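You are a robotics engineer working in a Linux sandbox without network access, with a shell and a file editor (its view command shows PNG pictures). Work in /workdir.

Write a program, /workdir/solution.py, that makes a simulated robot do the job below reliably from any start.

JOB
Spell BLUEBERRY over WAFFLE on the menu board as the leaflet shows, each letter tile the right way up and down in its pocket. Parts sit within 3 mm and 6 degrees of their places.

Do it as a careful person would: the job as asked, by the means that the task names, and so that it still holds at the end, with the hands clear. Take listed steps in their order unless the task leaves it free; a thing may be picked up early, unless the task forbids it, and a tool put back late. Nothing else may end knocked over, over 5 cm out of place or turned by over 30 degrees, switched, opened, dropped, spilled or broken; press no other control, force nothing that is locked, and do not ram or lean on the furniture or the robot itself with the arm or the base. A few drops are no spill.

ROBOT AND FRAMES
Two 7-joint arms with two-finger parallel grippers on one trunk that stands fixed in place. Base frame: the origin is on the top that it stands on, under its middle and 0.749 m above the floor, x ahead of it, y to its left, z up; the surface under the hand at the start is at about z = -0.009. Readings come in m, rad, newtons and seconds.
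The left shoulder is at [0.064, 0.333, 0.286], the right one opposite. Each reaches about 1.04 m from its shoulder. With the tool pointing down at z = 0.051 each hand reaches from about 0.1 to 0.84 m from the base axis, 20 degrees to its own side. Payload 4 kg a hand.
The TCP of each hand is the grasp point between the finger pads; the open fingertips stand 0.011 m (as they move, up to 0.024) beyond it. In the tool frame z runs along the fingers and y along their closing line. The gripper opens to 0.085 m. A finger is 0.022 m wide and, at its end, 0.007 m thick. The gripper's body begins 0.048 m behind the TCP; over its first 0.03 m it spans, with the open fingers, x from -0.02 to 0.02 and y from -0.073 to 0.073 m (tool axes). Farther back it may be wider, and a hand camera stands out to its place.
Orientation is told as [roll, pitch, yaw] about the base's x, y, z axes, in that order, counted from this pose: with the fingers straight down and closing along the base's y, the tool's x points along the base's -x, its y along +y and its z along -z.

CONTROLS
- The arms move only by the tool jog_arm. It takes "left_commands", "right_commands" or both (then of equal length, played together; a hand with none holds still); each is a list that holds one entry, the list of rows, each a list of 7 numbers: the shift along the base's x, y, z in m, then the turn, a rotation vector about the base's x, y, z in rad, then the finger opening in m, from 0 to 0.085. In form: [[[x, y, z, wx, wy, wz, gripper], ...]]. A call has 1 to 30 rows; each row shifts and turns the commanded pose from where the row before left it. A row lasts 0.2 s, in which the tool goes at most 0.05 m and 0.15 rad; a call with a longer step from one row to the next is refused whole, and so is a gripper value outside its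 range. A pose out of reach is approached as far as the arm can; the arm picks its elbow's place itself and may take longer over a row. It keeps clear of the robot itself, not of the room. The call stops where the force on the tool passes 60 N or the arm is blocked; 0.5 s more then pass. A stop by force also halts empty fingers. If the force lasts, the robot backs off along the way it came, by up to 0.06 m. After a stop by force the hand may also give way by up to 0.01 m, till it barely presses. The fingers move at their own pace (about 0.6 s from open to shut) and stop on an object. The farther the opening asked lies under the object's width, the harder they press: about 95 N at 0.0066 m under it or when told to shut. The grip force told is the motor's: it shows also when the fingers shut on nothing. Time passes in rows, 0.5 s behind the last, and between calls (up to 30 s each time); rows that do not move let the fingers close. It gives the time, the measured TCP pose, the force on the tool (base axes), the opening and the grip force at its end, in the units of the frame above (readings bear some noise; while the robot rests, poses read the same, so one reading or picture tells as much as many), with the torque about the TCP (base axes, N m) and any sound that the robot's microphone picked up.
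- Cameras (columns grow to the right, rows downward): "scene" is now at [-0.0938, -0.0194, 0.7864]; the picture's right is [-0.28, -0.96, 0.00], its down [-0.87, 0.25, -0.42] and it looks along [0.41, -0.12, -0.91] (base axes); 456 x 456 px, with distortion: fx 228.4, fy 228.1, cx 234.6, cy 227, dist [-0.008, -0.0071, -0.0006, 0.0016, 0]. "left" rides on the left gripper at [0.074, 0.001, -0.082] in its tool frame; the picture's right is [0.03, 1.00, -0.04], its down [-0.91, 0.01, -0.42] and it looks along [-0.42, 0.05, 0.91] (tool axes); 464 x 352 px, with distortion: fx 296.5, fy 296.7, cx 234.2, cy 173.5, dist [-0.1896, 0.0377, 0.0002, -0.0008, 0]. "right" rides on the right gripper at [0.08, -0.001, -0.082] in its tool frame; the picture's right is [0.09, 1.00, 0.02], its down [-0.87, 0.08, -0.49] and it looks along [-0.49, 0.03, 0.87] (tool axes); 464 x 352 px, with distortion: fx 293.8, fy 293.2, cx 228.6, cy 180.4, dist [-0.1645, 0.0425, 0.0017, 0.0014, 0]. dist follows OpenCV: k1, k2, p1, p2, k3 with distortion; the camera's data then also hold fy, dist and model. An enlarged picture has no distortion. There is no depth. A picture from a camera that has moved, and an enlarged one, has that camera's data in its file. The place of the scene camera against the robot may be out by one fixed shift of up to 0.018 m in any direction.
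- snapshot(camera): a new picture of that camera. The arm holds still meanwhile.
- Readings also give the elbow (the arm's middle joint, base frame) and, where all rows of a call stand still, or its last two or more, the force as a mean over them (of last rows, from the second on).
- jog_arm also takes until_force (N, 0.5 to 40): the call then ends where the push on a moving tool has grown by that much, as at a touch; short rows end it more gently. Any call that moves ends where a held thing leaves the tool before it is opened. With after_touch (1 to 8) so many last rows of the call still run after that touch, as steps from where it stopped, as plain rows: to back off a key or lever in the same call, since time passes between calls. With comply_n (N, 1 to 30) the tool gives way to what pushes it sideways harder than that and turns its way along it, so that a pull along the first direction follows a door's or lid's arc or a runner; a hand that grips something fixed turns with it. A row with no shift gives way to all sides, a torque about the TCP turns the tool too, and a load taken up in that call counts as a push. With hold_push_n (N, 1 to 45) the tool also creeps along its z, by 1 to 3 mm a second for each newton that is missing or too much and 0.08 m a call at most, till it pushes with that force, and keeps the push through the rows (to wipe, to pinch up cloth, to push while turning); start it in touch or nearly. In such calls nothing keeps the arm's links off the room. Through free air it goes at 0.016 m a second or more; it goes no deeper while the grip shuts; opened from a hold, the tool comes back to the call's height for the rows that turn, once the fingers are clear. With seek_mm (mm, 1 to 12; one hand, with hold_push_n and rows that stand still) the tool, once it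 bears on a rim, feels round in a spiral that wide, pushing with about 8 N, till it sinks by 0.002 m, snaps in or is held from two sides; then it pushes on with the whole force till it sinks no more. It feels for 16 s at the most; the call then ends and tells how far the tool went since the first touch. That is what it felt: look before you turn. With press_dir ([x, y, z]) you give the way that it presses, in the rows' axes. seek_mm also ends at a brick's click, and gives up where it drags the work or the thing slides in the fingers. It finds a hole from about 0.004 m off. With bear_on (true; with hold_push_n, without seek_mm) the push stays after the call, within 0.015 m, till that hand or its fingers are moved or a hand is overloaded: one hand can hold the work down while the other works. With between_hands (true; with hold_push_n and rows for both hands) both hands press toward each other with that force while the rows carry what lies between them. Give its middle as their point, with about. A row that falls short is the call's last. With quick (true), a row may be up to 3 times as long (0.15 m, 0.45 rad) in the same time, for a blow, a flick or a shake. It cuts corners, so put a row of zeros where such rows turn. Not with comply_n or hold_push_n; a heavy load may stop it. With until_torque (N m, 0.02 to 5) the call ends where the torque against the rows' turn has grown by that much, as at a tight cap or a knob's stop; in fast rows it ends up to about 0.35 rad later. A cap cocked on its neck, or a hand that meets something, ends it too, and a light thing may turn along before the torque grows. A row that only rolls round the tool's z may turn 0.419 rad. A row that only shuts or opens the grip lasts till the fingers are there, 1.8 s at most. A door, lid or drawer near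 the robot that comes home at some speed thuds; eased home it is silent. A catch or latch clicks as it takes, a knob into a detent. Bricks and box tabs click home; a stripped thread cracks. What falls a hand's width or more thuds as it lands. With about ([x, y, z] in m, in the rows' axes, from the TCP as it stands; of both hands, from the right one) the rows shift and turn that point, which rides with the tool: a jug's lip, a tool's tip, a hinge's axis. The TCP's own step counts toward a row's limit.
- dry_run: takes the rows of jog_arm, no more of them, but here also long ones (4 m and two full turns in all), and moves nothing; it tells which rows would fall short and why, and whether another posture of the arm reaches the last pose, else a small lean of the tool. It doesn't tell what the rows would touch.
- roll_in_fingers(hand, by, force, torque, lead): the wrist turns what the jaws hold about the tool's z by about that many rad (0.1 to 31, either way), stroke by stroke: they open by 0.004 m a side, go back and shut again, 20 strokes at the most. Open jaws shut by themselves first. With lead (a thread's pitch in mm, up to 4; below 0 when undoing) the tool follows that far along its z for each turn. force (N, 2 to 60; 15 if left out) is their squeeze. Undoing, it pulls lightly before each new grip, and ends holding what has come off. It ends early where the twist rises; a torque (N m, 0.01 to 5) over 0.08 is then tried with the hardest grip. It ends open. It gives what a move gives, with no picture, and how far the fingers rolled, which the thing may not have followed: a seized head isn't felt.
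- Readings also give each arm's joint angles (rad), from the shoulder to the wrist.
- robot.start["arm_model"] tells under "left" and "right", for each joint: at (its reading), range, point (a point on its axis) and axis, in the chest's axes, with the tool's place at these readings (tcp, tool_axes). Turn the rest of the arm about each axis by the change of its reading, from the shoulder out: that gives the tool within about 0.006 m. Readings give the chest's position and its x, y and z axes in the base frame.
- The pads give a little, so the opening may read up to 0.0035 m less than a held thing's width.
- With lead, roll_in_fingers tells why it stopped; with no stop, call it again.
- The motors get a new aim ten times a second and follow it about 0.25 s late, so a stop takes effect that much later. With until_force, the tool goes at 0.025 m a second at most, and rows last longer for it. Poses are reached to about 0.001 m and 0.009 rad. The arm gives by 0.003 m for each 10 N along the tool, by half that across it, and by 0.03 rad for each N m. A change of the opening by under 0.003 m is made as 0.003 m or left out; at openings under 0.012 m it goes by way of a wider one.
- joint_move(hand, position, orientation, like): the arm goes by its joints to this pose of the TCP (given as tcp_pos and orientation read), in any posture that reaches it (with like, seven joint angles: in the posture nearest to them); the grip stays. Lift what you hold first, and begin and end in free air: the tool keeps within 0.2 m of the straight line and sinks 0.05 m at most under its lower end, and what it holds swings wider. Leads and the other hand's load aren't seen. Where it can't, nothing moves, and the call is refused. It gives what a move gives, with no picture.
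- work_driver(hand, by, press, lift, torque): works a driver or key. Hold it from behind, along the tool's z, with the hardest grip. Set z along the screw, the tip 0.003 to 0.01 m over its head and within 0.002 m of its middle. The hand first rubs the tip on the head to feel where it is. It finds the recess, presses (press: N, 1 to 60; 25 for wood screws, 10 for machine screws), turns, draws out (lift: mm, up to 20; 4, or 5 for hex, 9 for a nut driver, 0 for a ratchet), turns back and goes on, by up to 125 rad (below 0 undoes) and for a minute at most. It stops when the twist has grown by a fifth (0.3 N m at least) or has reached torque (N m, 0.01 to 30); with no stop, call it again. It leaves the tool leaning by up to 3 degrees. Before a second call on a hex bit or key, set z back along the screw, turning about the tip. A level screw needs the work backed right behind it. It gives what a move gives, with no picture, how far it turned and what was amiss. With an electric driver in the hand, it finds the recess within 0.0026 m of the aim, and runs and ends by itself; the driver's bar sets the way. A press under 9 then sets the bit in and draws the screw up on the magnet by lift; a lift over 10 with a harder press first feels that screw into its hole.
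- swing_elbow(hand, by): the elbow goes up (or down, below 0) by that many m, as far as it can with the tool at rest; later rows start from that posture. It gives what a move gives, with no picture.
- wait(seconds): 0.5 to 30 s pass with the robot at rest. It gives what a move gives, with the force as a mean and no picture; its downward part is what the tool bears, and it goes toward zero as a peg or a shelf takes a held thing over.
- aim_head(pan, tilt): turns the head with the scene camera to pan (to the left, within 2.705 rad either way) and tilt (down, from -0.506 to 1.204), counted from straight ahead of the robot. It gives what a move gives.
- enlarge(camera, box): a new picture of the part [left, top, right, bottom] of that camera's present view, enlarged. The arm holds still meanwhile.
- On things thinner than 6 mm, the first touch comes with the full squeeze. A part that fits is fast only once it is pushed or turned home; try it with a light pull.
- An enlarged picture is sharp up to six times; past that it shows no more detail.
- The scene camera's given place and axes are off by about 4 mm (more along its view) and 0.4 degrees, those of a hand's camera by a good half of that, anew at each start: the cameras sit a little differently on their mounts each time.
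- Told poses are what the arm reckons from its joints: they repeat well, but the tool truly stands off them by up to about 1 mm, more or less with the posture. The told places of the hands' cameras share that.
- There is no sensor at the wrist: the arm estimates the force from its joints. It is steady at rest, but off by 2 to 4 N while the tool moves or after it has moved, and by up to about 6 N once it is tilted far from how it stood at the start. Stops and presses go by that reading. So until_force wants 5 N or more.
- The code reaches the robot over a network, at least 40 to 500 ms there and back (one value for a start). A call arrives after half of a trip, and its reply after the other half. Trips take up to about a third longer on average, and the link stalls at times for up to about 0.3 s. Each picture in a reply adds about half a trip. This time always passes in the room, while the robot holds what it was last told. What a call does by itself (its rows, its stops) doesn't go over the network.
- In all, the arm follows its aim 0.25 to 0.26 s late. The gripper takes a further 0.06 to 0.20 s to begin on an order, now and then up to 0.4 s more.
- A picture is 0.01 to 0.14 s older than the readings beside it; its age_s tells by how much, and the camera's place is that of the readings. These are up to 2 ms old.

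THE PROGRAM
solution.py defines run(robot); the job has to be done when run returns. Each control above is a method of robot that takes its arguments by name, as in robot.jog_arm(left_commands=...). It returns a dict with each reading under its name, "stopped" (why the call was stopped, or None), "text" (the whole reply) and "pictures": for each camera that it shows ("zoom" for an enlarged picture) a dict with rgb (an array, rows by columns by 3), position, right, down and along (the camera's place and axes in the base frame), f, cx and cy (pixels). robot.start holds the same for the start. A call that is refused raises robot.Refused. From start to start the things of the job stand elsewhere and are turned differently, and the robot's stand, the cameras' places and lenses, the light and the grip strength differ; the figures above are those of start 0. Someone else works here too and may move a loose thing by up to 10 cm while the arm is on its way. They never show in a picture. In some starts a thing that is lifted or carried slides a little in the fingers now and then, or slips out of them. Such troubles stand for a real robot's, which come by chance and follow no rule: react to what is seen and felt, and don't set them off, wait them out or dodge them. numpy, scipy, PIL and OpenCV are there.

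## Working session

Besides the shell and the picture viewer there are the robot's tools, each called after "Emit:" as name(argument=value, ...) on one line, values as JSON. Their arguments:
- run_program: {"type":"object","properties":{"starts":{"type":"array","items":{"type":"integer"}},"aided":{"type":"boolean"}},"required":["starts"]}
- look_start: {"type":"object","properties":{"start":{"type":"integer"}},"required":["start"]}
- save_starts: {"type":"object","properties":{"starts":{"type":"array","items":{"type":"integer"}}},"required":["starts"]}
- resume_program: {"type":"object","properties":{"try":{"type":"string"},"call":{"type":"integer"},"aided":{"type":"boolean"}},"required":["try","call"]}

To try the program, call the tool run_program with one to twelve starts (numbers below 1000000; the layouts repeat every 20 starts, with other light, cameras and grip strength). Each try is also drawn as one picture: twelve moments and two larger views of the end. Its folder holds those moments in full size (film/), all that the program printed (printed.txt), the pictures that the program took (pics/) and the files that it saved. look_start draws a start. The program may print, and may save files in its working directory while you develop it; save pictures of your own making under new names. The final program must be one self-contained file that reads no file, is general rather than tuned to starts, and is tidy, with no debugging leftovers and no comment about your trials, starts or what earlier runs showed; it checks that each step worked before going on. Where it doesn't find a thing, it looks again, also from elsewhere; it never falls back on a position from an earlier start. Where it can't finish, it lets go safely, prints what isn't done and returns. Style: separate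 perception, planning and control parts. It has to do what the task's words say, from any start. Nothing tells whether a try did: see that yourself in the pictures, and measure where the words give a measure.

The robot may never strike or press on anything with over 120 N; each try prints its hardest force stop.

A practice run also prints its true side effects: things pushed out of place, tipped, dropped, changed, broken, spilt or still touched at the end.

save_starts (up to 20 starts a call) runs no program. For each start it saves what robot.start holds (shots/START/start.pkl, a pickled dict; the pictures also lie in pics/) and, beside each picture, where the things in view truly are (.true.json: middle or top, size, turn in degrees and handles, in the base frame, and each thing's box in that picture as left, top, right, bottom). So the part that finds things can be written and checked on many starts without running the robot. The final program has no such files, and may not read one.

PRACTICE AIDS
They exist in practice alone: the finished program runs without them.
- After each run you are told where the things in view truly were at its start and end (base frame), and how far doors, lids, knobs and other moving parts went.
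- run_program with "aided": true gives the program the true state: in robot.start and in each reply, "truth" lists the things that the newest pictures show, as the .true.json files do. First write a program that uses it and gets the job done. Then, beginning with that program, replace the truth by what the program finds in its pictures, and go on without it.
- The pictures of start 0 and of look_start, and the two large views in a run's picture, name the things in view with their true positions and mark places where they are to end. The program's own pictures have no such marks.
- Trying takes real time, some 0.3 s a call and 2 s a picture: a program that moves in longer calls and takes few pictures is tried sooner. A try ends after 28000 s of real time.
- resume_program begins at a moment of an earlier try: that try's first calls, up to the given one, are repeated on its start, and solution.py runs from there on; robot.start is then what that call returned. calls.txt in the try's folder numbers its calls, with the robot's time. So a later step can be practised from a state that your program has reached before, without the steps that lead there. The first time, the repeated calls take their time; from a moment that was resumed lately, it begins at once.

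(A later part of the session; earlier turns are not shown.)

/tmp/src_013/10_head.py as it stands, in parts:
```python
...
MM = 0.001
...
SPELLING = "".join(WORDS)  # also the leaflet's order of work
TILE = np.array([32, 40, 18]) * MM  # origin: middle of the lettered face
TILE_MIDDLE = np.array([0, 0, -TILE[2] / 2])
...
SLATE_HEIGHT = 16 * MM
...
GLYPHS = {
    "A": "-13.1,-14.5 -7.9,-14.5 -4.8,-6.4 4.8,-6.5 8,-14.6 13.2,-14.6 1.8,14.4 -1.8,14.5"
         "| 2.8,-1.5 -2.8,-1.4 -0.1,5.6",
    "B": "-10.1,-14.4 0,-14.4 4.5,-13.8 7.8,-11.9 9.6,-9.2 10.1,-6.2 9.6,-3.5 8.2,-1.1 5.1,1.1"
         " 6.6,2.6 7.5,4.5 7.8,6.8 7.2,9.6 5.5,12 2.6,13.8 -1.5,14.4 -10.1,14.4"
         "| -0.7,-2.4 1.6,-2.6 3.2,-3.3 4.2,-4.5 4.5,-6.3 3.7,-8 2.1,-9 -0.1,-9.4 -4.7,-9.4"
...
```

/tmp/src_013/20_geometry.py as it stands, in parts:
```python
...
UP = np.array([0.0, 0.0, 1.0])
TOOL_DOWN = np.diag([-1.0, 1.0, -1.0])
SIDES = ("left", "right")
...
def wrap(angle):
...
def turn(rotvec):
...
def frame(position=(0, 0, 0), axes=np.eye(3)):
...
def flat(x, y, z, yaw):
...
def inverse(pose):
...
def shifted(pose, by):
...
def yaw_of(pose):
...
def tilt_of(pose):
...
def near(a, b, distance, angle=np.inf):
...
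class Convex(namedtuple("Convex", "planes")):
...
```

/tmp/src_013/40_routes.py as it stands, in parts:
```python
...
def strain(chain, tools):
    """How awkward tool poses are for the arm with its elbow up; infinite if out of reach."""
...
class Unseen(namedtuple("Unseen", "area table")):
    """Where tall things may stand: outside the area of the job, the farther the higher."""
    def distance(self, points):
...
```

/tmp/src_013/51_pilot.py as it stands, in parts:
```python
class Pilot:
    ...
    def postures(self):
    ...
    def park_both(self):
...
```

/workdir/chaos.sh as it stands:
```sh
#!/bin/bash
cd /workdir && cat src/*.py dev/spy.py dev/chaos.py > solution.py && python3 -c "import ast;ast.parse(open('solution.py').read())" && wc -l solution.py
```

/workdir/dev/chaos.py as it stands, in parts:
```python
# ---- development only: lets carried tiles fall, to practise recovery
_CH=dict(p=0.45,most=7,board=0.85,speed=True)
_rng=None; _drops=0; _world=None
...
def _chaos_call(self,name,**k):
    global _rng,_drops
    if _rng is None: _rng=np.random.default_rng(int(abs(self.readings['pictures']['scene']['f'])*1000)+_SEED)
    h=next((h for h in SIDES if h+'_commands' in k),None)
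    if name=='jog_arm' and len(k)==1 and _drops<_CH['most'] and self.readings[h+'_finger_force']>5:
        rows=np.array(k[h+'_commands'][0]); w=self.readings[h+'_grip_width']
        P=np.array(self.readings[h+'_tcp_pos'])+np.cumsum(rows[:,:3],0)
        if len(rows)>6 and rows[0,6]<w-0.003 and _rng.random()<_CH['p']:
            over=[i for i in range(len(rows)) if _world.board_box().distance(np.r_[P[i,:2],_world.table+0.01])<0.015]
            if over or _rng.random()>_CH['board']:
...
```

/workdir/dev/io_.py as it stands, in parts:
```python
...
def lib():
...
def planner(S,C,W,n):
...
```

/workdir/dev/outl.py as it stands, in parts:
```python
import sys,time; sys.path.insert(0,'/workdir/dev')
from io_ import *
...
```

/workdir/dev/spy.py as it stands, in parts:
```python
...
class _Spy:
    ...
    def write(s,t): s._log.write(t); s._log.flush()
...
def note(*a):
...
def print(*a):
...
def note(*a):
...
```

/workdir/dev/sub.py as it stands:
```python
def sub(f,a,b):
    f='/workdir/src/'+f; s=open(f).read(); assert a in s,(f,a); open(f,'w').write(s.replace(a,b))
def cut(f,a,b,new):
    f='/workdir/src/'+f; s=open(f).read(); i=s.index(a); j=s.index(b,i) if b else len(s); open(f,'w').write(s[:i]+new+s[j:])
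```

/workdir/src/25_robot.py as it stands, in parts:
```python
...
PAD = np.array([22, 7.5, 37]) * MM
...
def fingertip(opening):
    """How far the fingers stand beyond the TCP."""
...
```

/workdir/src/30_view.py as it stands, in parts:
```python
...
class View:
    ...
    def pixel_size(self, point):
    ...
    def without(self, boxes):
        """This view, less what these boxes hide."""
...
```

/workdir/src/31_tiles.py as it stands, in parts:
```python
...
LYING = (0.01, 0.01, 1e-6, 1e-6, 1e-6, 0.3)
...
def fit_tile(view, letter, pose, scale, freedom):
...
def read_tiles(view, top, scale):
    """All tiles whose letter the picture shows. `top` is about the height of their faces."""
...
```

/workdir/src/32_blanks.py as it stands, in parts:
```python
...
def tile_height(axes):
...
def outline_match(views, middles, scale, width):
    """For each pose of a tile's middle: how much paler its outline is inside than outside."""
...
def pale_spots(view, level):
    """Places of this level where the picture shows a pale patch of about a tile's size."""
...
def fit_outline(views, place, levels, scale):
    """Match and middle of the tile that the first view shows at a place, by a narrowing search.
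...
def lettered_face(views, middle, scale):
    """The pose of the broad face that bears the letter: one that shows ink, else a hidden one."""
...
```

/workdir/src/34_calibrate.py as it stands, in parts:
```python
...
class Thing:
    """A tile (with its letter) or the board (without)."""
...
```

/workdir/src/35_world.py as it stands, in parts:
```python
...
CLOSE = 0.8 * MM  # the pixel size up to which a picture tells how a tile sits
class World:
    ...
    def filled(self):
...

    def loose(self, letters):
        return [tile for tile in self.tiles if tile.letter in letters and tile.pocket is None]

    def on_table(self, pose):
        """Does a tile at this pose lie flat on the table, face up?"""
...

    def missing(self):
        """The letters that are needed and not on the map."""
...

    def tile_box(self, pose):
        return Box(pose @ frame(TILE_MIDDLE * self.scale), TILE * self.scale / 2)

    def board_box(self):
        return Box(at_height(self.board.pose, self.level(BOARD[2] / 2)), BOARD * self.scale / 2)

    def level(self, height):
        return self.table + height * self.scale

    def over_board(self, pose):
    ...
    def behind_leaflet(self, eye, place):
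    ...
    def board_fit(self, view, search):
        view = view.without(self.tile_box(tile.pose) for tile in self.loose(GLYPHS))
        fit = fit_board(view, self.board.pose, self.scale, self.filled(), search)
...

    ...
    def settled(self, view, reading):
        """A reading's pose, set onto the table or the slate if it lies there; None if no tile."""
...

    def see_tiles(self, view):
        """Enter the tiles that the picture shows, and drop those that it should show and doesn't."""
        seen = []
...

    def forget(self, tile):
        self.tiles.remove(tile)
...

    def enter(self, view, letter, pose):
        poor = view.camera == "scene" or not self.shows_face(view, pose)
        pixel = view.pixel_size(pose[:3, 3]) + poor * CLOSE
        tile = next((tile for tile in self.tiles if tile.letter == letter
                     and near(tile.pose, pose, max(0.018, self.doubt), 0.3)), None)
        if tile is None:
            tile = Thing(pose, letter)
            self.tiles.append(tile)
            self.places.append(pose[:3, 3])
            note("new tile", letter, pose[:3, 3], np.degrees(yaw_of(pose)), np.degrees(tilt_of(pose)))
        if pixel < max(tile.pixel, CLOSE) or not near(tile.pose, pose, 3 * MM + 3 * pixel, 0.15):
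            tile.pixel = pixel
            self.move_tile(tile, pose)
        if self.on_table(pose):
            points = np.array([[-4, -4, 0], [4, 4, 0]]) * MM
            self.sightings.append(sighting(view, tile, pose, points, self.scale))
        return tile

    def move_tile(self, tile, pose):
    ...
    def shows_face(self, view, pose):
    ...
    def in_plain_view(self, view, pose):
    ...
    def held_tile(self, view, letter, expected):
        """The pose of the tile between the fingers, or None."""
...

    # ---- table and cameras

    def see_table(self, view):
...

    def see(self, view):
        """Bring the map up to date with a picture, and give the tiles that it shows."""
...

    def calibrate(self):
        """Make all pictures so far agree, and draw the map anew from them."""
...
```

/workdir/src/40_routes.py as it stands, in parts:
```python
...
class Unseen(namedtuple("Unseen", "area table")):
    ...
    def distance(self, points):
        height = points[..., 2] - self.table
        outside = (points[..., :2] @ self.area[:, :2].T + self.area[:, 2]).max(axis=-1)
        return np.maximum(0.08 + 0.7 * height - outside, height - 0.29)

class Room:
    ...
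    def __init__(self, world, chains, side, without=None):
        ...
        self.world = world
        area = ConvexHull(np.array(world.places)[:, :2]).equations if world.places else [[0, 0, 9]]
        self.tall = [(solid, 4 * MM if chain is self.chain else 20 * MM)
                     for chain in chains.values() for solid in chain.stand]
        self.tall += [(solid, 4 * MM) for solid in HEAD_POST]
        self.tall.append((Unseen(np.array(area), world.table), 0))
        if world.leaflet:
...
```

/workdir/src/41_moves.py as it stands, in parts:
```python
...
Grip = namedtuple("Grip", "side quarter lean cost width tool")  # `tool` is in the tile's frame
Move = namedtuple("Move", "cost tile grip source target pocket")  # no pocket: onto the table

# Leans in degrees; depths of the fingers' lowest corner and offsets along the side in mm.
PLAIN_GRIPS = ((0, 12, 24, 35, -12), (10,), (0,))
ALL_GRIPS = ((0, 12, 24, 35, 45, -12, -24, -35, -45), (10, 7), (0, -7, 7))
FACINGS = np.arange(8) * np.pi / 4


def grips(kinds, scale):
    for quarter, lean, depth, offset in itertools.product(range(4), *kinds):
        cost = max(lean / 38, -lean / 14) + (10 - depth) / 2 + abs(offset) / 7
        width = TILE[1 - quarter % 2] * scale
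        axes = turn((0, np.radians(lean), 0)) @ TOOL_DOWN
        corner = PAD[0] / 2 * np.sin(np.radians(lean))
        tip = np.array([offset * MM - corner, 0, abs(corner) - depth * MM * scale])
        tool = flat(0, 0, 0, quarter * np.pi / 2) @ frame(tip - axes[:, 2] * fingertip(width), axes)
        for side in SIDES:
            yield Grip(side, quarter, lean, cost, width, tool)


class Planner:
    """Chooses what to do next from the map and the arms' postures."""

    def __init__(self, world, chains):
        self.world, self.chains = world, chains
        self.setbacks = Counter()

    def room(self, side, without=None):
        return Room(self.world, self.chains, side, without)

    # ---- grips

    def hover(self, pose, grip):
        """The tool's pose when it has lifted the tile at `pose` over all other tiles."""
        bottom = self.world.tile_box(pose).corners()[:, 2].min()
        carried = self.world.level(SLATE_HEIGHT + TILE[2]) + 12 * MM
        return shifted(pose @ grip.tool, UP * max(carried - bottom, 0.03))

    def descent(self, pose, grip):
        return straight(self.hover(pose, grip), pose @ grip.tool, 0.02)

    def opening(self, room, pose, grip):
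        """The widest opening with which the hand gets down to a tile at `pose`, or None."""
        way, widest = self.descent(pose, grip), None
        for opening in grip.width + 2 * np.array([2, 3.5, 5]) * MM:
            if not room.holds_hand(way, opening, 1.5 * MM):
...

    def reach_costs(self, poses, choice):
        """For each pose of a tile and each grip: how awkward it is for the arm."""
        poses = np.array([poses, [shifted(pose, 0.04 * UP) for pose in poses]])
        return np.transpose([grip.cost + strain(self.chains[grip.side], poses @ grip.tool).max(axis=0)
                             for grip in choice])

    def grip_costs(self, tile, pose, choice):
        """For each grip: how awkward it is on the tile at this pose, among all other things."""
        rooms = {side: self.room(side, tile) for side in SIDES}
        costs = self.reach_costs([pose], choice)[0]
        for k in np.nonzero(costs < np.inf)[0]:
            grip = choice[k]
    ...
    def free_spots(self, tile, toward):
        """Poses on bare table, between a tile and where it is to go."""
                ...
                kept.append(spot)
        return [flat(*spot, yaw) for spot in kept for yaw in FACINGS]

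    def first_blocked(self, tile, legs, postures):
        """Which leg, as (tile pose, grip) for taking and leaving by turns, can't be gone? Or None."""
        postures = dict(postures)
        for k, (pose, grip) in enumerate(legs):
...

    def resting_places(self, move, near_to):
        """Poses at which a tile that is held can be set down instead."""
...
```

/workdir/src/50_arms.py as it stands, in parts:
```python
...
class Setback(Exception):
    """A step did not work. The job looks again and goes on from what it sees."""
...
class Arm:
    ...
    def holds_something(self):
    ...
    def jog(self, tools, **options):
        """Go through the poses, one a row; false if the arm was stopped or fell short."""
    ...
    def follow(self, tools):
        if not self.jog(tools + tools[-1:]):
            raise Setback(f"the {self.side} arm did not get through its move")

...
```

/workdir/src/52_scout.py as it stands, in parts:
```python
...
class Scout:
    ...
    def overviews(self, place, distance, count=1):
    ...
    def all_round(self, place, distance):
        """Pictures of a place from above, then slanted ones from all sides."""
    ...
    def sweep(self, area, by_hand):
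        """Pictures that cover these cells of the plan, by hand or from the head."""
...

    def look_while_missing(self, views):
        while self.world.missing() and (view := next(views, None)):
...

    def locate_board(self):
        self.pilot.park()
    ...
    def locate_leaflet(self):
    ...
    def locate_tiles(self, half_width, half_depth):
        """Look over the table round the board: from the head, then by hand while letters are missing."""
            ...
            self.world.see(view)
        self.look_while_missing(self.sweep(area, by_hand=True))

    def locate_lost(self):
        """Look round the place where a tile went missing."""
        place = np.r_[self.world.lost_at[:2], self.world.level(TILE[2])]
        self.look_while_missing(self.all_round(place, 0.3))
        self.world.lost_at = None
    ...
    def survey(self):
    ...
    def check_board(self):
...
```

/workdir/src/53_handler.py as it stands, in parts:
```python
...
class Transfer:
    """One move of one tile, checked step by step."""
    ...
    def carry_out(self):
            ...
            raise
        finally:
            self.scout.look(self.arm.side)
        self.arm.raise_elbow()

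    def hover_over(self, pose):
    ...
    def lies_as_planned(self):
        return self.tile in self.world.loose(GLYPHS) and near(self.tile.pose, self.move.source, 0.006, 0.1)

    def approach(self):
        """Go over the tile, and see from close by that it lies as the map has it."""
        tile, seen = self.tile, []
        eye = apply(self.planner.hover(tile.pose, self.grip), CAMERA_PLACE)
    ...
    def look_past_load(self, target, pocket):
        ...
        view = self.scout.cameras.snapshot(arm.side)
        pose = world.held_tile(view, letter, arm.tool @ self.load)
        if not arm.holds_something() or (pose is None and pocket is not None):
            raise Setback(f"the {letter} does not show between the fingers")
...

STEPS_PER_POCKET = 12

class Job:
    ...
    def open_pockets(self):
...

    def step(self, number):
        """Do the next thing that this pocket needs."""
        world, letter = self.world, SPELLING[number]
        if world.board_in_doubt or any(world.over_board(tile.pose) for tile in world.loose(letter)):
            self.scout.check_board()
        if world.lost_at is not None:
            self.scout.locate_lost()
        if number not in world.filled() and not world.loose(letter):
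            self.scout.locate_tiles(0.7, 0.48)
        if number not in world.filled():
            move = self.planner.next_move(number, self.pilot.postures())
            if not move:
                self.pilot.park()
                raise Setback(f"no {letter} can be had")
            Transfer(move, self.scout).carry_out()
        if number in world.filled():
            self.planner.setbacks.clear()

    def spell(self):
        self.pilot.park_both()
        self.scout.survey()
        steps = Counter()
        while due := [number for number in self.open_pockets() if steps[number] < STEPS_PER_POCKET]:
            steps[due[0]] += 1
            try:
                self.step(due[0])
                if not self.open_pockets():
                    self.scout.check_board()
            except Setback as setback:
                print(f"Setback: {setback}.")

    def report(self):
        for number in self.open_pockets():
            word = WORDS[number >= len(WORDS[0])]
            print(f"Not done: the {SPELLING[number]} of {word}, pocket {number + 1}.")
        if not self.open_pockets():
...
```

```bash
cd /workdir && cat > /tmp/e.py <<'E'
import sys; sys.path.insert(0,'/workdir/dev')
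from sub import *
W='35_world.py'
cut(W,'    def missing(self)','    def tile_box','''    def fallen(self):
        return [tile for tile in self.loose(SPELLING + BLANK) if not self.on_table(tile.pose)]

    def missing(self):
        """Are tiles needed that are not on the map, with their letter or as blank ones?"""
        letters = Counter(tile.letter for tile in self.tiles)
        return sum((Counter(SPELLING) - letters).values()) > letters[BLANK]

''')
sub(W,'''    def board_box(self):''','''    def resting(self, place, axes):
        """The pose of a tile with these axes that rests on the table at a place."""
        middle = frame((*place[:2], self.level(tile_height(axes) / 2)), axes)
        return middle @ frame(-TILE_MIDDLE * self.scale)

    def board_box(self):''')
cut(W,'    def see_tiles','    def forget','''    def is_credible(self, view, reading, pose):
        """A letter that is cut off may look like another, and a print elsewhere like a tile."""
        known = {tile.letter for tile in self.tiles if near(tile.pose, pose, 0.015)}
        if known - {reading.letter, BLANK} and not self.shows_face(view, pose):
            return False
        width = 2 * MM + view.pixel_size(pose[:3, 3])
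        return (self.over_board(pose) or reading.match > 0.96
                or outline_match([view], self.tile_box(pose).pose[None], self.scale, width) > 0.35)

    def see_tiles(self, view):
        """Enter the tiles that the picture shows; drop those that it should show and doesn't."""
        seen = []
        for reading in read_tiles(view, self.level(TILE[2] + SLATE_HEIGHT / 2), self.scale):
            pose = self.settled(view, reading)
            if pose is not None and self.is_credible(view, reading, pose):
                seen.append(self.enter(view, reading.letter, pose))
        gone = [tile for tile in self.tiles if tile not in seen and self.is_gone(view, tile, seen)]
        note("tiles", "".join(tile.letter for tile in seen), "gone", "".join(tile.letter for tile in gone))
        for tile in gone:
            self.forget(tile)
        return seen

    def is_gone(self, view, tile, seen):
        pose, middle = tile.pose, self.tile_box(tile.pose).pose
        if any(near(middle, self.tile_box(other.pose).pose, 0.013) for other in seen):
            return True
        view = view.without(self.tile_box(other.pose) for other in self.fallen() if other in seen)
        return (tile.letter != BLANK and self.in_plain_view(view, pose)
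                and fit_tile(view, tile.letter, pose, self.scale, LYING).match < 0.8)

''')
cut(W,'    def enter','        if self.on_table(pose):','''    def enter(self, view, letter, pose):
        """Put a tile on the map. A poorer picture moves a known tile only where they disagree."""
        place = pose[:3, 3]
        poor = view.camera == "scene" or not self.shows_face(view, pose)
        pixel = view.pixel_size(place) + poor * CLOSE
        apart = {tile: view.apart(tile.pose[:3, 3], place) for tile in self.tiles
                 if tile.letter == letter and abs(wrap(yaw_of(tile.pose) - yaw_of(pose))) < 0.3}
        tile = min(apart, key=apart.get, default=None)
        if tile is None or apart[tile] > max(0.018, self.doubt):
            tile = Thing(pose, letter)
            self.tiles.append(tile)
            self.places.append(place)
            note("new tile", letter, pose[:3, 3], np.degrees(yaw_of(pose)), np.degrees(tilt_of(pose)))
        if pixel < max(tile.pixel, CLOSE) or apart[tile] > 3 * MM + 3 * pixel:
            tile.pixel = pixel
            self.move_tile(tile, pose)
''')
sub(W,'''    # ---- table and cameras
''','''    # ---- tiles that show no letter

    def outline_at(self, views, place):
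        views = [view.without(self.tile_box(tile.pose) for tile in self.tiles) for view in views]
        levels = [self.level(height) for height in (0, SLATE_HEIGHT, SLATE_HEIGHT + TILE[2])]
        return fit_outline(views, place, levels, self.scale)

    def blank_places(self, view):
        """Where the picture shows things like tiles that are not on the map."""
        unknown = view.without(self.tile_box(tile.pose) for tile in self.tiles)
        for spot in pale_spots(unknown, self.level(0.03)):
            if not self.behind_leaflet(view.eye, spot) and self.area().distance(spot) < 0.15:
                match, middle = self.outline_at([view], spot)
                if match > 0.78:
                    yield middle[:3, 3]

    def see_blank(self, views, place):
        """Enter the tile that pictures from all round show at a place, if it is one."""
        match, middle = self.outline_at(views, place)
        note("blank", float(match), len(views), middle[:3, 3], middle[2, :3])
        if match > 0.5:
            self.tiles.append(Thing(lettered_face(views, middle, self.scale), BLANK))

    # ---- table and cameras
''')
sub(W,'''    def level(self, height):''','''    def area(self):
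        """The part of the table that the job takes up, from the floor to the ceiling."""
        lines = ConvexHull(np.array(self.places)[:, :2]).equations if self.places else [[0, 0, 9]]
        return Convex(np.insert(lines, 2, 0, axis=1))

    def level(self, height):''')
R='40_routes.py'
sub(R,'''        outside = (points[..., :2] @ self.area[:, :2].T + self.area[:, 2]).max(axis=-1)
        return np.maximum(0.08 + 0.7 * height - outside, height - 0.29)''','''        return np.maximum(0.08 + 0.7 * height - self.area.distance(points), height - 0.29)''')
sub(R,'''        area = ConvexHull(np.array(world.places)[:, :2]).equations if world.places else [[0, 0, 9]]
''','')
sub(R,'Unseen(np.array(area), world.table)','Unseen(world.area(), world.table)')
M='41_moves.py'
cut(M,'# Leans in degrees','class Planner','''FACINGS = np.arange(8) * np.pi / 4


def face_holds(leans, depths, offsets):
    """Ways to hold a tile from over its face, as lean in degrees, cost and fingertips' place.

    Depths of the fingers' lowest corner and offsets along the tile's side are in mm.
    """
    return [(lean, max(lean / 38, -lean / 14) + (10 - depth) / 2 + abs(offset) / 7,
             np.array([offset * MM - corner, 0, abs(corner) - depth * MM]))
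            for lean, depth, offset in itertools.product(leans, depths, offsets)
            for corner in [PAD[0] / 2 * np.sin(np.radians(lean))]]


PLAIN_HOLDS = face_holds((0, 12, 24, 35, -12), (10,), (0,))
ALL_HOLDS = face_holds((0, 12, 24, 35, 45, -12, -24, -35, -45), (10, 7), (0, -7, 7))
TURNING_HOLDS = PLAIN_HOLDS + [
    (lean, 1, TILE_MIDDLE + (8 * abs(out[0]) - 1) * MM * out)
    for lean in np.r_[-7:-1, 2:9] * 22.5 for out in [turn((0, np.radians(lean), 0)) @ UP]]


def grips(holds, scale):
    for quarter, (lean, cost, tip) in itertools.product(range(4), holds):
        width = TILE[1 - quarter % 2] * scale
        axes = turn((0, np.radians(lean), 0)) @ TOOL_DOWN
        tool = frame(tip * scale - axes[:, 2] * fingertip(width), axes)
        for side in SIDES:
            yield Grip(side, quarter, lean, cost, width, flat(0, 0, 0, quarter * np.pi / 2) @ tool)


def is_tumbled(pose):
    return tilt_of(pose) > 0.7


def cheapest_legs(costs, tolls, goals):
    """The cheapest way from pose 0 to a goal: its cost, and (pose, grip) to take and leave by turns.

    `costs` holds the cost of each grip at each pose, `tolls` that of a stop at each pose.
    """
    left = np.where(goals, 0, np.inf)
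    for _ in range(4):
        leaving = costs + (left + tolls)[:, None]
        taking = costs + leaving.min(axis=0)
        left = np.minimum(left, taking.min(axis=1))
    legs, stop = [], 0
    while 0 < left[stop] < np.inf:
        grip = taking[stop].argmin()
        legs += [(stop, grip), (stop := leaving[:, grip].argmin(), grip)]
    return left[0], legs


''')
cut(M,'    def reach_costs','    def grip_costs','''    def reach_costs(self, poses, choice):
        """For each pose of a tile and each grip: how awkward it is for the arm."""
        poses = np.array([poses, [shifted(pose, 0.04 * UP) for pose in poses]])
        costs = np.full((poses.shape[1], len(choice)), np.inf)
        for k, grip in enumerate(choice):
            tools = poses @ grip.tool
            steep = (tools[0, :, 2, 2] < -0.6) & (np.abs(tools[0, :, 2, 1]) < 0.6)
            costs[steep, k] = grip.cost + strain(self.chains[grip.side], tools[:, steep]).max(axis=0)
        return costs

''')
sub(M,'''        return [flat(*spot, yaw) for spot in kept for yaw in FACINGS]
''','''        rests = RESTS if is_tumbled(tile.pose) else RESTS[:1]
        return [world.resting(spot, turn(UP * yaw) @ rest)
                for spot, rest, yaw in itertools.product(kept, rests, FACINGS)]
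''')
cut(M,'        postures = dict(postures)','    def resting_places','''        rooms, postures = {side: self.room(side, tile) for side in SIDES}, dict(postures)
        openings = [self.opening(rooms[grip.side], pose, grip) for pose, grip in legs]
        if None in openings:
            return openings.index(None)
        for k, (pose, grip) in enumerate(legs):
            posture, load = postures[grip.side], inverse(grip.tool) if k % 2 else None
            routes = rooms[grip.side].routes(posture, posture.tool, self.hover(pose, grip),
                                             openings[k], load, then=self.descent(pose, grip))
            if not (route := next(routes, None)):
                return k
            postures[grip.side] = route.posture
        return None

    def best_move(self, tile, number, choice, postures, limit):
        """The first move of the cheapest way under a cost limit that works, or None.

        The way leads into the pocket if the tile has its letter, else face up onto a free spot.
        Where one grip can't do that, it stops on free spots for another grip or arm.
        """
        pocket, wanted = self.world.pocket(number), tile.letter == SPELLING[number]
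        spots = self.free_spots(tile, pocket[:3, 3])
        poses = [tile.pose, pocket] + spots
        goals = [False, wanted] + [not wanted and self.world.on_table(spot) for spot in spots]
        places = np.array(poses)[:, :3, 3]
        tolls = 1.5 + np.linalg.norm(places[:, None] - places[:2], axis=2).sum(axis=1)
        tolls[:2] = np.inf, 0.01
        costs = self.reach_costs(poses, choice)
        costs[:2] = [self.grip_costs(tile, pose, choice) for pose in poses[:2]]
        costs[1, [grip.quarter % 2 == 1 or grip.lean < 0 or not wanted for grip in choice]] = np.inf
        for _ in range(60):
            cost, legs = cheapest_legs(costs, tolls, goals)
            if cost >= limit:
                break
            blocked = self.first_blocked(tile, [(poses[i], choice[k]) for i, k in legs], postures)
            stop, k = legs[1 if blocked is None else blocked]
            if blocked is None:
                return Move(cost, tile, choice[k], tile.pose, poses[stop], number if stop == 1 else None)
            costs[stop, [grip[:3] == choice[k][:3] for grip in choice]] = np.inf
            costs[:, k] += 0.1
        return None

    def next_move(self, number, postures):
        """The move that this pocket needs next, or None.

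        Tiles that have fallen come first, then those with its letter, then what hems those in.
        """
        world = self.world
        wanted = world.loose(SPELLING[number] + BLANK)
        neighbours = [tile for tile in world.loose(SPELLING) if tile not in wanted
                      and any(near(tile.pose, other.pose, 0.07) for other in wanted)]
        for tiles in (world.fallen(), wanted, neighbours):
            best = None
            for holds in (PLAIN_HOLDS, ALL_HOLDS):
                for tile in tiles:
                    choice = grips(TURNING_HOLDS if is_tumbled(tile.pose) else holds, world.scale)
                    limit = best.cost if best else np.inf
                    best = self.best_move(tile, number, list(choice), postures, limit) or best
                if best and (best.cost < 6 or holds is ALL_HOLDS):
                    return best
        return None

''')
C='52_scout.py'
cut(C,'    def look_while_missing','    def locate_board','''    def while_missing(self, views):
        """Take these pictures into the map for as long as tiles are missing."""
        taken = []
        while self.world.missing() and (view := next(views, None)):
            self.world.see(view)
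            taken.append(view)
        return taken

    def search(self, views):
        """Look for missing tiles in these pictures, then all round what looks like a tile there."""
        world = self.world
        places = (place for view in self.while_missing(views) for place in world.blank_places(view))
        tried = []
        while world.missing() and not world.doubt and (place := next(places, None)) is not None:
            if all(np.linalg.norm((place - other)[:2]) > 0.03 for other in tried):
                tried.append(place)
                around = self.while_missing(self.all_round(place, 0.25))
                if world.missing() and len(around) > 2:
                    world.see_blank(around, place)

''')
sub(C,'self.look_while_missing(self.sweep(area, by_hand=True))','self.search(self.sweep(area, by_hand=True))')
sub(C,'self.look_while_missing(self.all_round(place, 0.3))','self.search(self.overviews(place, 0.3, 3))')
H='53_handler.py'
cut(H,'        tile, seen = self.tile, []','        eye = ','''        tile = self.tile
        seen = [tile] if tile.letter == BLANK else []  # such a one has just been seen from all round
''')
sub(H,'''        pose = world.held_tile(view, letter, arm.tool @ self.load)
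''','''        pose = None if letter == BLANK else world.held_tile(view, letter, arm.tool @ self.load)
''')
sub(H,'''        finally:
            self.scout.look''','''        finally:
            for tile in self.world.loose(BLANK):
                self.world.forget(tile)
            self.scout.look''')
cut(H,'    def step(self, number)','    def report','''    def step(self, number):
        """Do the next thing that this pocket needs; false if nothing can be done for it."""
        world, letter = self.world, SPELLING[number]
        if world.board_in_doubt or any(world.over_board(tile.pose) for tile in world.loose(letter)):
            self.scout.check_board()
        if world.lost_at is not None:
            self.scout.locate_lost()
        if number in world.filled():
            return True
        move = self.planner.next_move(number, self.pilot.postures())
        if not move:
            self.scout.look_afresh(letter)
            move = number not in world.filled() and self.planner.next_move(number, self.pilot.postures())
        if move:
            Transfer(move, self.scout).carry_out()
        if number in world.filled():
            self.planner.setbacks.clear()
        return bool(move) or number in world.filled()

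    def spell(self):
        self.pilot.park_both()
        self.scout.survey()
        effort = Counter()
        while due := [number for number in self.open_pockets() if effort[number] < STEPS_PER_POCKET]:
            effort[due[0]] += 1
            try:
                if not self.step(due[0]):
                    effort[due[0]] += STEPS_PER_POCKET // 3
                    print(f"No {SPELLING[due[0]]} can be had.")
                if not self.open_pockets():
                    self.scout.check_board()
            except Setback as setback:
                print(f"Setback: {setback}.")

''')
sub(H,'STEPS_PER_POCKET = 12','STEPS_PER_POCKET = 20')
sub(C,'''    def calibrate(self):''','''    def look_afresh(self, letter):
        """Doubt what the map holds on a letter's tiles and on what keeps the hands from them."""
        for tile in self.world.loose(letter + BLANK):
            self.world.forget(tile)
        self.locate_leaflet()
        self.locate_tiles(0.7, 0.48)

    def calibrate(self):''')
sub('50_arms.py','''        if not self.jog(tools + tools[-1:]):
            raise Setback(f"the {self.side} arm did not get through its move")''','''        held = self.holds_something()
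        if not self.jog(tools + tools[-1:]):
            lost = held and not self.holds_something()
            raise Setback(f"the {self.side} hand " + ("lost its tile" if lost else "was held up"))''')
E
python3 /tmp/e.py; cat > dev/blank2.py <<'E'
import sys,time; sys.path.insert(0,'/workdir/dev')
from io_ import *
S=lib(); S.note=lambda *a:print('   ',*a) if a[0] in('ink','blank') else None
for name,a,b,num in (('016_start127',246,263,4),('016_start127',360,395,7),('016_start129',497,530,10),('016_start131',341,372,12)):
    C,V,W=load(S,name,a,b); P,po=planner(S,C,W,a); w=P.world; vs=[v for n,v in V.items() if v.camera!='scene']
    w.tiles=[t for t in w.tiles if t.pocket is not None or w.on_table(t.pose)]
    pl=list(w.blank_places(vs[0])); print(name,pl); w.see_blank(vs,pl[0]); t=w.tiles[-1]
    for k in range(5):
        t0=time.time(); m=P.next_move(num,po)
        if not m: print('  none',time.time()-t0); break
        print('  ',m.tile.letter,m.grip[:3],'%.1f'%m.cost,m.source[:3,3],m.source[:3,2].round(1),'->',m.target[:3,3],m.target[:3,2].round(1),'%.1fs'%(time.time()-t0)); m.tile.pose=m.target
        if w.on_table(m.target): break
E
timeout 500 python3 dev/blank2.py
```

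```text
016_start127 [array([ 0.2083, -0.0695,  0.0215])]
    blank 0.9876410122575433 6 [ 0.2059 -0.07    0.0096] [ 0.0393  0.9992 -0.0025]
    ink 0.03480004664992644 0.5413401099403846
   ? ('left', 1, np.float64(-112.5)) 7.5 [ 0.1976 -0.0673  0.0096] [-1.   0.3  0. ] -> [ 0.1857 -0.12    0.0099] [ 1. -0.  0.] 0.6s
   ? ('left', 1, np.float64(-45.0)) 5.8 [ 0.1857 -0.12    0.0099] [ 1. -0.  0.] -> [0.177  0.03   0.0079] [0. 0. 1.] 0.5s
016_start127 [array([0.1879, 0.1625, 0.0456])]
    blank 0.7711130371093751 10 [ 0.1701  0.1761 -0.0005] [0.0134 0.0718 0.9973]
    ink 0.003093428842181293 0.16
   ? ('left', 2, np.float64(135.0)) 9.5 [ 0.1694  0.1761 -0.0092] [-0.1  0.  -1. ] -> [ 0.1533 -0.15    0.006 ] [-1.  0.  0.] 4.5s
   ? ('left', 2, np.float64(45.0)) 3.7 [ 0.1533 -0.15    0.006 ] [-1.  0.  0.] -> [ 0.177  -0.135   0.0079] [0. 0. 1.] 1.0s
016_start129 [array([ 0.2685, -0.1242,  0.0236])]
    blank 0.9352760789799988 10 [ 0.2674 -0.1278  0.0052] [0.0597 0.0288 0.9978]
    ink 0.005914482724935787 0.16
   ? ('left', 3, np.float64(135.0)) 8.9 [ 0.2673 -0.1272 -0.0034] [-0.   0.1 -1. ] -> [ 0.2434 -0.165   0.0148] [-1.  0.  0.] 1.1s
   ? ('left', 3, np.float64(45.0)) 3.7 [ 0.2434 -0.165   0.0148] [-1.  0.  0.] -> [ 0.252  -0.12    0.0129] [0. 0. 1.] 0.4s
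016_start131 [array([ 0.3367, -0.0503, -0.0008])]
    blank 0.6402518758968431 9 [ 0.3324 -0.0546  0.03  ] [-0.01    0.9997  0.0222]
    ink 0.5385006793567624 0.2984568146360016
   ? ('left', 1, np.float64(45.0)) 4.0 [ 0.3412 -0.0549  0.0302] [ 1. -0.  0.] -> [ 0.192  -0.165   0.0141] [0. 0. 1.] 0.4s
```

```bash
cd /workdir && cat > /tmp/e.py <<'E'
import sys; sys.path.insert(0,'/workdir/dev')
from sub import *
cut('35_world.py','    def outline_at','    # ---- table and cameras','''    def without_tiles(self, view):
        return view.without(self.tile_box(tile.pose) for tile in self.tiles)

    def outline_at(self, views, place):
        levels = [self.level(height) for height in (0, SLATE_HEIGHT, SLATE_HEIGHT + TILE[2])]
        return fit_outline(views, place, levels, self.scale)

    def blank_places(self, view):
        """Where the picture shows things like tiles that are not on the map."""
        view = self.without_tiles(view)
        return [spot for spot in pale_spots(view, self.level(0.03))
                if not self.behind_leaflet(view.eye, spot) and self.area().distance(spot) < 0.15
                and self.outline_at([view], spot)[0] > 0.78]

    def see_blank(self, views, place):
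        """Enter the tile that pictures from above and from all round show at a place, if any."""
        views = [self.without_tiles(view) for view in views]
        fits = [self.outline_at(views[k:] + views[:k], spot) for k in range(2)
                for spot in pale_spots(views[k], place[2]) if np.linalg.norm(spot - place) < 0.04]
        match, middle = max(fits, key=lambda fit: fit[0], default=(0, None))
        note("blank", float(match), len(views), place, middle is not None and middle[2, :3])
        if match > 0.5:
            self.tiles.append(Thing(lettered_face(views, middle, self.scale), BLANK))

''')
s=open('/workdir/dev/chaos.py').read()
s=s.replace("_world.board_box().distance(np.r_[P[i,:2],_world.table+0.01])<0.015]","_CH['inner']<_world.board_box().distance(np.r_[P[i,:2],_world.table+0.011])<0.015]").replace("speed=True","inner=-0.0095").replace('p=0.45,most=7,board=0.85','p=0.6,most=8,board=1')
open('/workdir/dev/chaos.py','w').write(s)
E
python3 /tmp/e.py; timeout 300 python3 dev/blank2.py | grep "ink\|blank"; ./chaos.sh
cat > dev/drops.sh <<'E'
#!/bin/bash
for d in /workdir/runs/$1*; do echo "== $(basename $d) $(grep -h '^. cpu' $d/log.txt)"; awk '/^  #/{c=$1} /CHAOS|left the tool/{print c,"DROP",$3,$4; m=1; k=0} /new tile/{if(m&&k++<1||$NF>5)print "   ",c,$0} /PRINT|blank|ink|Traceback|Error/{if($0!~/lost its/)print "   ",c,$0} /MOVE/{if($4=="?"||$7>40||$7<-40)print "   ",c,$0}' $d/log.txt | cut -c1-110; done
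E
chmod +x dev/drops.sh
```

```text
    blank 0.9877465609846446 6 [ 0.204  -0.072   0.0196] [0.0215 0.9998 0.0026]
    ink 0.03459325784263899 0.528431341860362
    blank 0.7724396158854168 10 [0.177  0.171  0.0196] [-0.0161  0.0675  0.9976]
    ink 0.0021667428748577073 0.16
    blank 0.9380694504100753 10 [ 0.267  -0.126   0.0243] [-0.0413  0.0291  0.9987]
    ink 0.006481373319752368 0.16
    blank 0.6423350438439932 9 [ 0.333  -0.051   0.0259] [-0.0322  0.9981  0.0533]
    ink 0.5238957753939302 0.16
2233 solution.py
```

Emit:
run_program(starts=[127,129,120], aided=true)

```text
start 127: the program ran to its end; ended at 8013 s after 4688 calls; force stops 0; side effects: none; picture: runs/017_start127/film.png
truly, at the start (base frame, m): menu board middle [0.347, 0.003, 0.001], turned -93.0 degrees; letter b tile middle [0.307, 0.266, -0.001], turned -78.0 degrees; letter l tile middle [0.073, -0.115, -0.001], turned -71.0 degrees; letter u tile middle [0.472, -0.262, -0.001], turned 89.0 degrees; letter e tile middle [0.35, -0.25, -0.001], turned 117.0 degrees; letter b tile middle [0.268, -0.339, -0.001], turned 91.0 degrees; letter e tile middle [0.303, 0.342, -0.001], turned -68.0 degrees; letter r tile middle [0.164, 0.316, -0.001], turned -103.0 degrees; letter r tile middle [0.211, 0.371, -0.001], turned -129.0 degrees; letter y tile middle [0.465, 0.32, -0.001], turned -51.0 degrees; letter w tile middle [0.415, 0.487, -0.001], turned 70.0 degrees; letter a tile middle [0.375, 0.29, -0.001], turned -72.0 degrees; letter f tile middle [0.421, -0.25, -0.001], turned -179.0 degrees; letter f tile middle [0.472, -0.323, -0.001], turned -12.0 degrees; letter l tile middle [0.262, -0.411, -0.001], turned -146.0 degrees; letter e tile middle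 [0.152, 0.142, -0.001], turned 147.0 degrees
truly, at the end (base frame, m): 
show where it was.
Setback: the ? does not show where it was.
Setback: the ? does not show where it was.
Setback: the ? does not show where it was.
Setback: the ? does not show where it was.
Setback: the ? does not show where it was.
Setback: the ? does not show where it was.
Setback: the left hand lost its tile.
Setback: the ? does not show where it was.
Setback: the ? does not show where it was.
Setback: the left hand lost its tile.
Setback: the ? does not show where it was.
Setback: the ? does not show where it was.
Setback: the ? does not show where it was.
Setback: the ? does not show where it was.
Setback: the ? does not show where it was.
Setback: the ? does not show where it was.
Setback: the ? does not show where it was.
Setback: the ? does not show where it was.
Setback: the ? does not show where it was.
Setback: the ? does not show where it was.
Setback: the ? does not show where it was.
Setback: the ? does not show where it was.
Setback: the ? does not show where it was.
Setback: the ? does not show where it was.
Setback: the ? does not show where it was.
Setback: the ? does not show where it was.
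Setback: the ? does not show where it was.
Setback: the ? does not show where it was.
Setback: the ? does not show where it was.
Setback: the ? does not show where it was.
Setback: the ? does not show where it was.
Setback: the ? does not show where it was.
Setback: the ? does not show where it was.
Setback: the ? does not show where it was.
Setback: the ? does not show where it was.
Setback: the ? does not show where it was.
Setback: the ? does not show where it was.
Setback: the ? does not show where it was.
Setback: the ? does not show where it was.
Setback: the ? does not show where it was.
Setback: the ? does not show where it was.
Setback: the ? does not show where it was.
Setback: the ? does not show where it was.
Setback: the ? does not show where it was.
Setback: the ? does not show where it was.
Setback: the ? does not show where it was.
Setback: the ? does not show where it was.
Setback: the ? does not show where it was.
Setback: the ? does not show where it was.
Setback: the ? does not show where it was.
Setback: the ? does not show where it was.
Setback: the ? does not show where it was.
Setback: the ? does not show where it was.
Setback: the ? does not show where it was.
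Setback: the ? does not show where it was.
Setback: the ? does not show where it was.
Setback: the ? does not show where it was.
Not done: the B of BLUEBERRY, pocket 5.

start 129: the program ran to its end; ended at 18459 s after 9847 calls; force stops 0; side effects: none; picture: runs/017_start129/film.png
truly, at the start (base frame, m): menu board middle [0.394, -0.062, 0.007], turned -84.0 degrees; letter b tile middle [0.591, -0.446, 0.005], turned -47.0 degrees; letter l tile middle [0.356, -0.438, 0.005], turned -174.0 degrees; letter u tile middle [0.445, -0.321, 0.005], turned -18.0 degrees; letter e tile middle [0.431, -0.391, 0.005], turned 99.0 degrees; letter b tile middle [0.24, 0.317, 0.005], turned 171.0 degrees; letter e tile middle [0.353, 0.388, 0.005], turned 75.0 degrees; letter r tile middle [0.576, -0.327, 0.005], turned 108.0 degrees; letter r tile middle [0.222, 0.441, 0.005], turned 23.0 degrees; letter y tile middle [0.2, 0.148, 0.005], turned -90.0 degrees; letter w tile middle [0.315, 0.254, 0.005], turned 76.0 degrees; letter a tile middle [0.128, -0.269, 0.005], turned 30.0 degrees; letter f tile middle [0.401, 0.18, 0.005], turned 134.0 degrees; letter f tile middle [0.19, -0.454, 0.005], turned -34.0 degrees; letter l tile middle [0.461, 0.284, 0.005], turned -175.0 degrees; letter e tile middle [0.139, 0.224, 0.005], turned -75.0 degrees
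truly, at the end (base frame, m): menu board middle [0.394, -0.062, 0.007], turned -84.0 degrees; letter b tile middle [0.395, 0.088, 0.019], turned -84.0 degrees; letter l tile middle [0.35, -0.122, 0.019], turned -84.0 degrees; letter u tile middle [0.403, 0.014, 0.019], turned -84.0 degrees; letter e tile middle [0.466, -0.264, 0.005], turned -174.0 degrees; letter b tile middle [0.327, 0.136, 0.005], turned 68.0 degrees; letter e tile middle [0.414, -0.096, 0.019], turned -84.0 degrees; letter r tile middle [0.418, -0.133, 0.019], turned -84.0 degrees; letter r tile middle [0.422, -0.171, 0.019], turned -84.0 degrees; letter y tile middle [0.267, -0.085, 0.005], turned -101.0 degrees; letter w tile middle [0.315, 0.254, 0.005], turned 76.0 degrees; letter a tile middle [0.128, -0.269, 0.005], turned 30.0 degrees; letter f tile middle [0.401, 0.18, 0.005], turned 134.0 degrees; letter f tile middle [0.19, -0.454, 0.005], turned -34.0 degrees; letter l tile middle [0.399, 0.051, 0.019], turned -84.0 degrees; letter e tile middle [0.139, 0.224, 0.005], turned -75.0 degrees

Setback: the ? does not show where it was.
Setback: the ? does not show where it was.
Setback: the ? does not show where it was.
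Setback: the ? does not show where it was.
Setback: the ? does not show where it was.
Setback: the ? does not show where it was.
Setback: the ? does not show where it was.
Setback: the ? does not show where it was.
Setback: the ? does not show where it was.
Setback: the ? does not show where it was.
Setback: the ? does not show where it was.
Setback: the ? does not show where it was.
Setback: the ? does not show where it was.
Setback: the ? does not show where it was.
Setback: the ? does not show where it was.
Setback: the ? does not show where it was.
Setback: the ? does not show where it was.
Setback: the ? does not show where it was.
Setback: the ? does not show where it was.
Setback: the ? does not show where it was.
Setback: the ? does not show where it was.
Setback: the ? does not show where it was.
Setback: the ? does not show where it was.
Setback: the ? does not show where it was.
Setback: the ? does not show where it was.
Setback: the ? does not show where it was.
Setback: the ? does not show where it was.
Setback: the ? does not show where it was.
Setback: the ? does not show where it was.
Setback: the ? does not show where it was.
Setback: the right hand lost its tile.
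Setback: the ? does not show where it was.
Setback: the ? does not show where it was.
Setback: the ? does not show where it was.
Setback: the ? does not show where it was.
Setback: the ? does not show where it was.
Setback: the ? does not show where it was.
Setback: the ? does not show where it was.
Setback: the ? does not show where it was.
Setback: the ? does not show where it was.
Setback: the ? does not show where it was.
Setback: the ? does not show where it was.
Setback: the ? does not show where it was.
Setback: the ? does not show where it was.
Setback: the ? does not show where it was.
Setback: the ? does not show where it was.
Setback: the ? does not show where it was.
Setback: the ? does not show where it was.
Setback: the ? does not show where it was.
Setback: the ? does not show where it was.
Setback: the ? does not show where it was.
Not done: the E of BLUEBERRY, pocket 4.
Not done: the B of BLUEBERRY, pocket 5.
Not done: the Y of BLUEBERRY, pocket 9.
Not done: the W of WAFFLE, pocket 10.
Not done: the A of WAFFLE, pocket 11.
Not done: the F of WAFFLE, pocket 12.
Not done: the F of WAFFLE, pocket 13.
Not done: the E of WAFFLE, pocket 15.

start 120: the program ran to its end; ended at 15215 s after 8908 calls; force stops 0; side effects: none; picture: runs/017_start120/film.png
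truly, at the start (base frame, m): menu board middle [0.318, -0.191, 0.002], turned -94.0 degrees; letter b tile middle [0.167, 0.054, 0.0], turned -84.0 degrees; letter l tile middle [0.334, -0.505, 0.0], turned 57.0 degrees; letter u tile middle [0.531, 0.034, 0.0], turned 4.0 degrees; letter b tile middle [0.434, -0.642, 0.0], turned 26.0 degrees; letter e tile middle [0.29, 0.097, 0.0], turned 74.0 degrees; letter r tile middle [0.358, 0.103, 0.0], turned -98.0 degrees; letter r tile middle [0.26, -0.41, 0.0], turned -119.0 degrees; letter y tile middle [0.399, 0.152, 0.0], turned -110.0 degrees; letter w tile middle [0.476, -0.499, 0.0], turned -44.0 degrees; letter a tile middle [0.396, -0.432, 0.0], turned 16.0 degrees; letter f tile middle [0.33, 0.329, 0.0], turned 85.0 degrees; letter f tile middle [0.217, 0.147, 0.0], turned -164.0 degrees; letter l tile middle [0.317, -0.571, 0.0], turned 7.0 degrees; letter e tile middle [0.428, 0.043, 0.0], turned -158.0 degrees; leaflet middle [0.6, -0.238, 0.133], turned -92.0 degrees
truly, at the end (base frame, m): 
it was.
Setback: the ? does not show where it was.
Setback: the ? does not show where it was.
Setback: the ? does not show where it was.
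Setback: the ? does not show where it was.
Setback: the ? does not show where it was.
Setback: the ? does not show where it was.
Setback: the ? does not show where it was.
Setback: the ? does not show where it was.
Setback: the ? does not show where it was.
Setback: the ? does not show where it was.
Setback: the ? does not show where it was.
Setback: the ? does not show where it was.
Setback: the right hand lost its tile.
Setback: the left hand lost its tile.
Setback: the ? does not show where it was.
Setback: the ? does not show where it was.
Setback: the ? does not show where it was.
Setback: the ? does not show where it was.
Setback: the ? does not show where it was.
Setback: the ? does not show where it was.
Setback: the ? does not show where it was.
Setback: the ? does not show where it was.
Setback: the ? does not show where it was.
Setback: the ? does not show where it was.
Setback: the ? does not show where it was.
Setback: the ? does not show where it was.
Setback: the ? does not show where it was.
Setback: the ? does not show where it was.
Setback: the ? does not show where it was.
Setback: the ? does not show where it was.
Setback: the ? does not show where it was.
Setback: the ? does not show where it was.
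Setback: the ? does not show where it was.
Setback: the ? does not show where it was.
Setback: the ? does not show where it was.
Setback: the ? does not show where it was.
Setback: the ? does not show where it was.
Setback: the ? does not show where it was.
Setback: the ? does not show where it was.
Setback: the ? does not show where it was.
Setback: the ? does not show where it was.
Setback: the ? does not show where it was.
Setback: the ? does not show where it was.
Setback: the ? does not show where it was.
Setback: the ? does not show where it was.
Setback: the ? does not show where it was.
Setback: the ? does not show where it was.
Setback: the ? does not show where it was.
Setback: the ? does not show where it was.
Setback: the ? does not show where it was.
Setback: the ? does not show where it was.
Not done: the B of BLUEBERRY, pocket 1.
Not done: the U of BLUEBERRY, pocket 3.
Not done: the W of WAFFLE, pocket 10.
Not done: the A of WAFFLE, pocket 11.
Not done: the F of WAFFLE, pocket 12.
Not done: the F of WAFFLE, pocket 13.
Not done: the L of WAFFLE, pocket 14.
Not done: the E of WAFFLE, pocket 15.
```

```bash
cd /workdir && dev/drops.sh 017 | grep -v "does not show\|MOVE\|ink" | awk '{k=$3 $4 $5 $6; if($3=="blank")k=substr($6,1,5) substr($7,1,5); if(!(k in s)||$2=="DROP"){s[k]=1;print}}' | head -70; cat > /tmp/e.py <<'E'
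import sys; sys.path.insert(0,'/workdir/dev')
from sub import *
sub('35_world.py','def loose(self, letters):','def loose(self, letters=(*GLYPHS, BLANK)):')
sub('35_world.py','self.loose(GLYPHS)','self.loose()')
sub('53_handler.py','self.world.loose(GLYPHS)','self.world.loose()')
s=open('/workdir/dev/chaos.py').read()
s=s.replace("    h=next(","    if _SPY._n>1500: raise SystemExit('cap')\n    h=next(")
open('/workdir/dev/chaos.py','w').write(s)
E
python3 /tmp/e.py; du -sh runs/017*
```

```text
== 017_start120 . cpu 4.64e+03
#94 DROP [-94.6 88.8
    #136 . blank 0.763 10 [0.447 -0.138 0.0202] [0.105 0.049 1.0]
    #177 . blank 0.763 10 [0.447 -0.141 0.0202] [0.13 0.0401 1.0]
    #978 . new tile L [0.344 -0.0808 0.024] -93.6 0
#2159 DROP [-180.1 -83.8
    #2161 . new tile B [0.218 0.0311 0.00887] -75.6 8.54e-07
#2338 DROP [-185.4 50.0
    #2340 . new tile R [0.379 0.0408 0.00887] -103 0
    #2467 . blank 0.42 10 [0.393 -0.225 0.0202] [-1.0 -0.043 0.0721]
#6032 DROP [186.1 55.9
    #6192 . blank 0.808 10 [0.414 -0.405 0.0202] [0.0669 -0.0142 1.0]
#6237 DROP [175.9 -29.7
    #6314 . blank 0.449 10 [0.39 -0.216 0.0202] [-1.0 -0.0846 0.0106]
    #6405 . blank 0.878 10 [0.411 -0.399 0.0202] [0.0401 0.0273 1.0]
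    #6436 . blank 0.764 10 [0.447 -0.15 0.0202] [0.0801 0.0414 1.0]
    #8908 . PRINT Not done: the B of BLUEBERRY pocket 1.
== 017_start127 . cpu 1.94e+03
#149 DROP [196.5 28.6
    #151 . new tile E [0.369 -0.208 0.00797] 135 8.54e-07
#165 DROP [-102.2 -99.6
    #170 . new tile E [0.2 0.119 0.00797] 89.7 0
#180 DROP [-97.7 -112.8
    #185 . new tile E [0.177 0.116 0.00797] 81.4 8.54e-07
#214 DROP [186.3 -1.5
    #216 . new tile E [0.39 -0.209 0.00797] 152 1.21e-06
    #244 . new tile B [0.256 -0.224 0.0066] -172 89.6
    #298 . new tile B [0.186 -0.166 0.00639] 0.18 89.2
#332 DROP [142.2 -107.2
    #355 . new tile B [0.189 -0.115 0.0101] -0.0168 89.6
#385 DROP [-54.3 -97.1
    #428 . blank 0.99 10 [0.204 0.066 0.0196] [-0.024 0.015 1.0]
    #469 . blank 0.99 10 [0.201 0.069 0.0196] [0.0262 -0.00908 1.0]
    #893 . blank 0.99 10 [0.198 0.066 0.0196] [0.0479 0.000924 1.0]
    #1052 . blank 0 7 [0.252 -0.483 0.0196] False
    #1071 . blank 0 6 [0.216 -0.474 0.0196] False
    #1285 . new tile E [0.463 0.405 0.00797] -89.9 8.54e-07
#1755 DROP [-196.8 79.2
    #1797 . new tile R [0.425 0.222 0.00797] 157 0
#1899 DROP [-189.9 71.0
    #1901 . new tile R [0.427 0.215 0.00797] 159 1.48e-06
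== 017_start129 . cpu 3.75e+03
#134 DROP [180.4 50.4
    #136 . new tile U [0.467 -0.265 0.0131] -25.3 8.54e-07
#176 DROP [173.3 50.6
    #224 . blank 0.924 10 [0.468 -0.261 0.0246] [-0.0521 -0.0172 1.0]
    #1198 . new tile L [0.357 -0.0262 0.0284] -83.9 0
#1293 DROP [-195.2 -1.4
    #1441 . blank 0.94 10 [0.456 -0.273 0.0246] [-0.0419 0.0301 1.0]
    #1479 . blank 0 10 [0.438 -0.309 0.0246] False
    #1510 . blank 0 10 [0.249 -0.543 0.0246] False
    #1510 . PRINT No B can be had.
    #1669 . new tile B [0.359 0.168 0.0155] -74.2 88.7
#2075 DROP [-191.7 -43.3
    #2077 . new tile B [0.328 0.136 0.0131] 67.6 8.54e-07
#3143 DROP [-5.4 -105.3
    #3145 . new tile R [0.268 -0.0584 0.0131] -1.04 0
#3419 DROP [-161.5 -92.3
    #3421 . new tile Y [0.248 0.118 0.0131] -99.6 1.21e-06
#3550 DROP [39.3 -95.9
    #3611 . new tile Y [0.267 -0.086 0.0131] -101 8.54e-07
#8826 DROP [174.0 -23.1
    #8828 . new tile L [0.424 -0.303 0.0131] -116 0
2.1G	runs/017_start120
817M	runs/017_start127
1.7G	runs/017_start129
```

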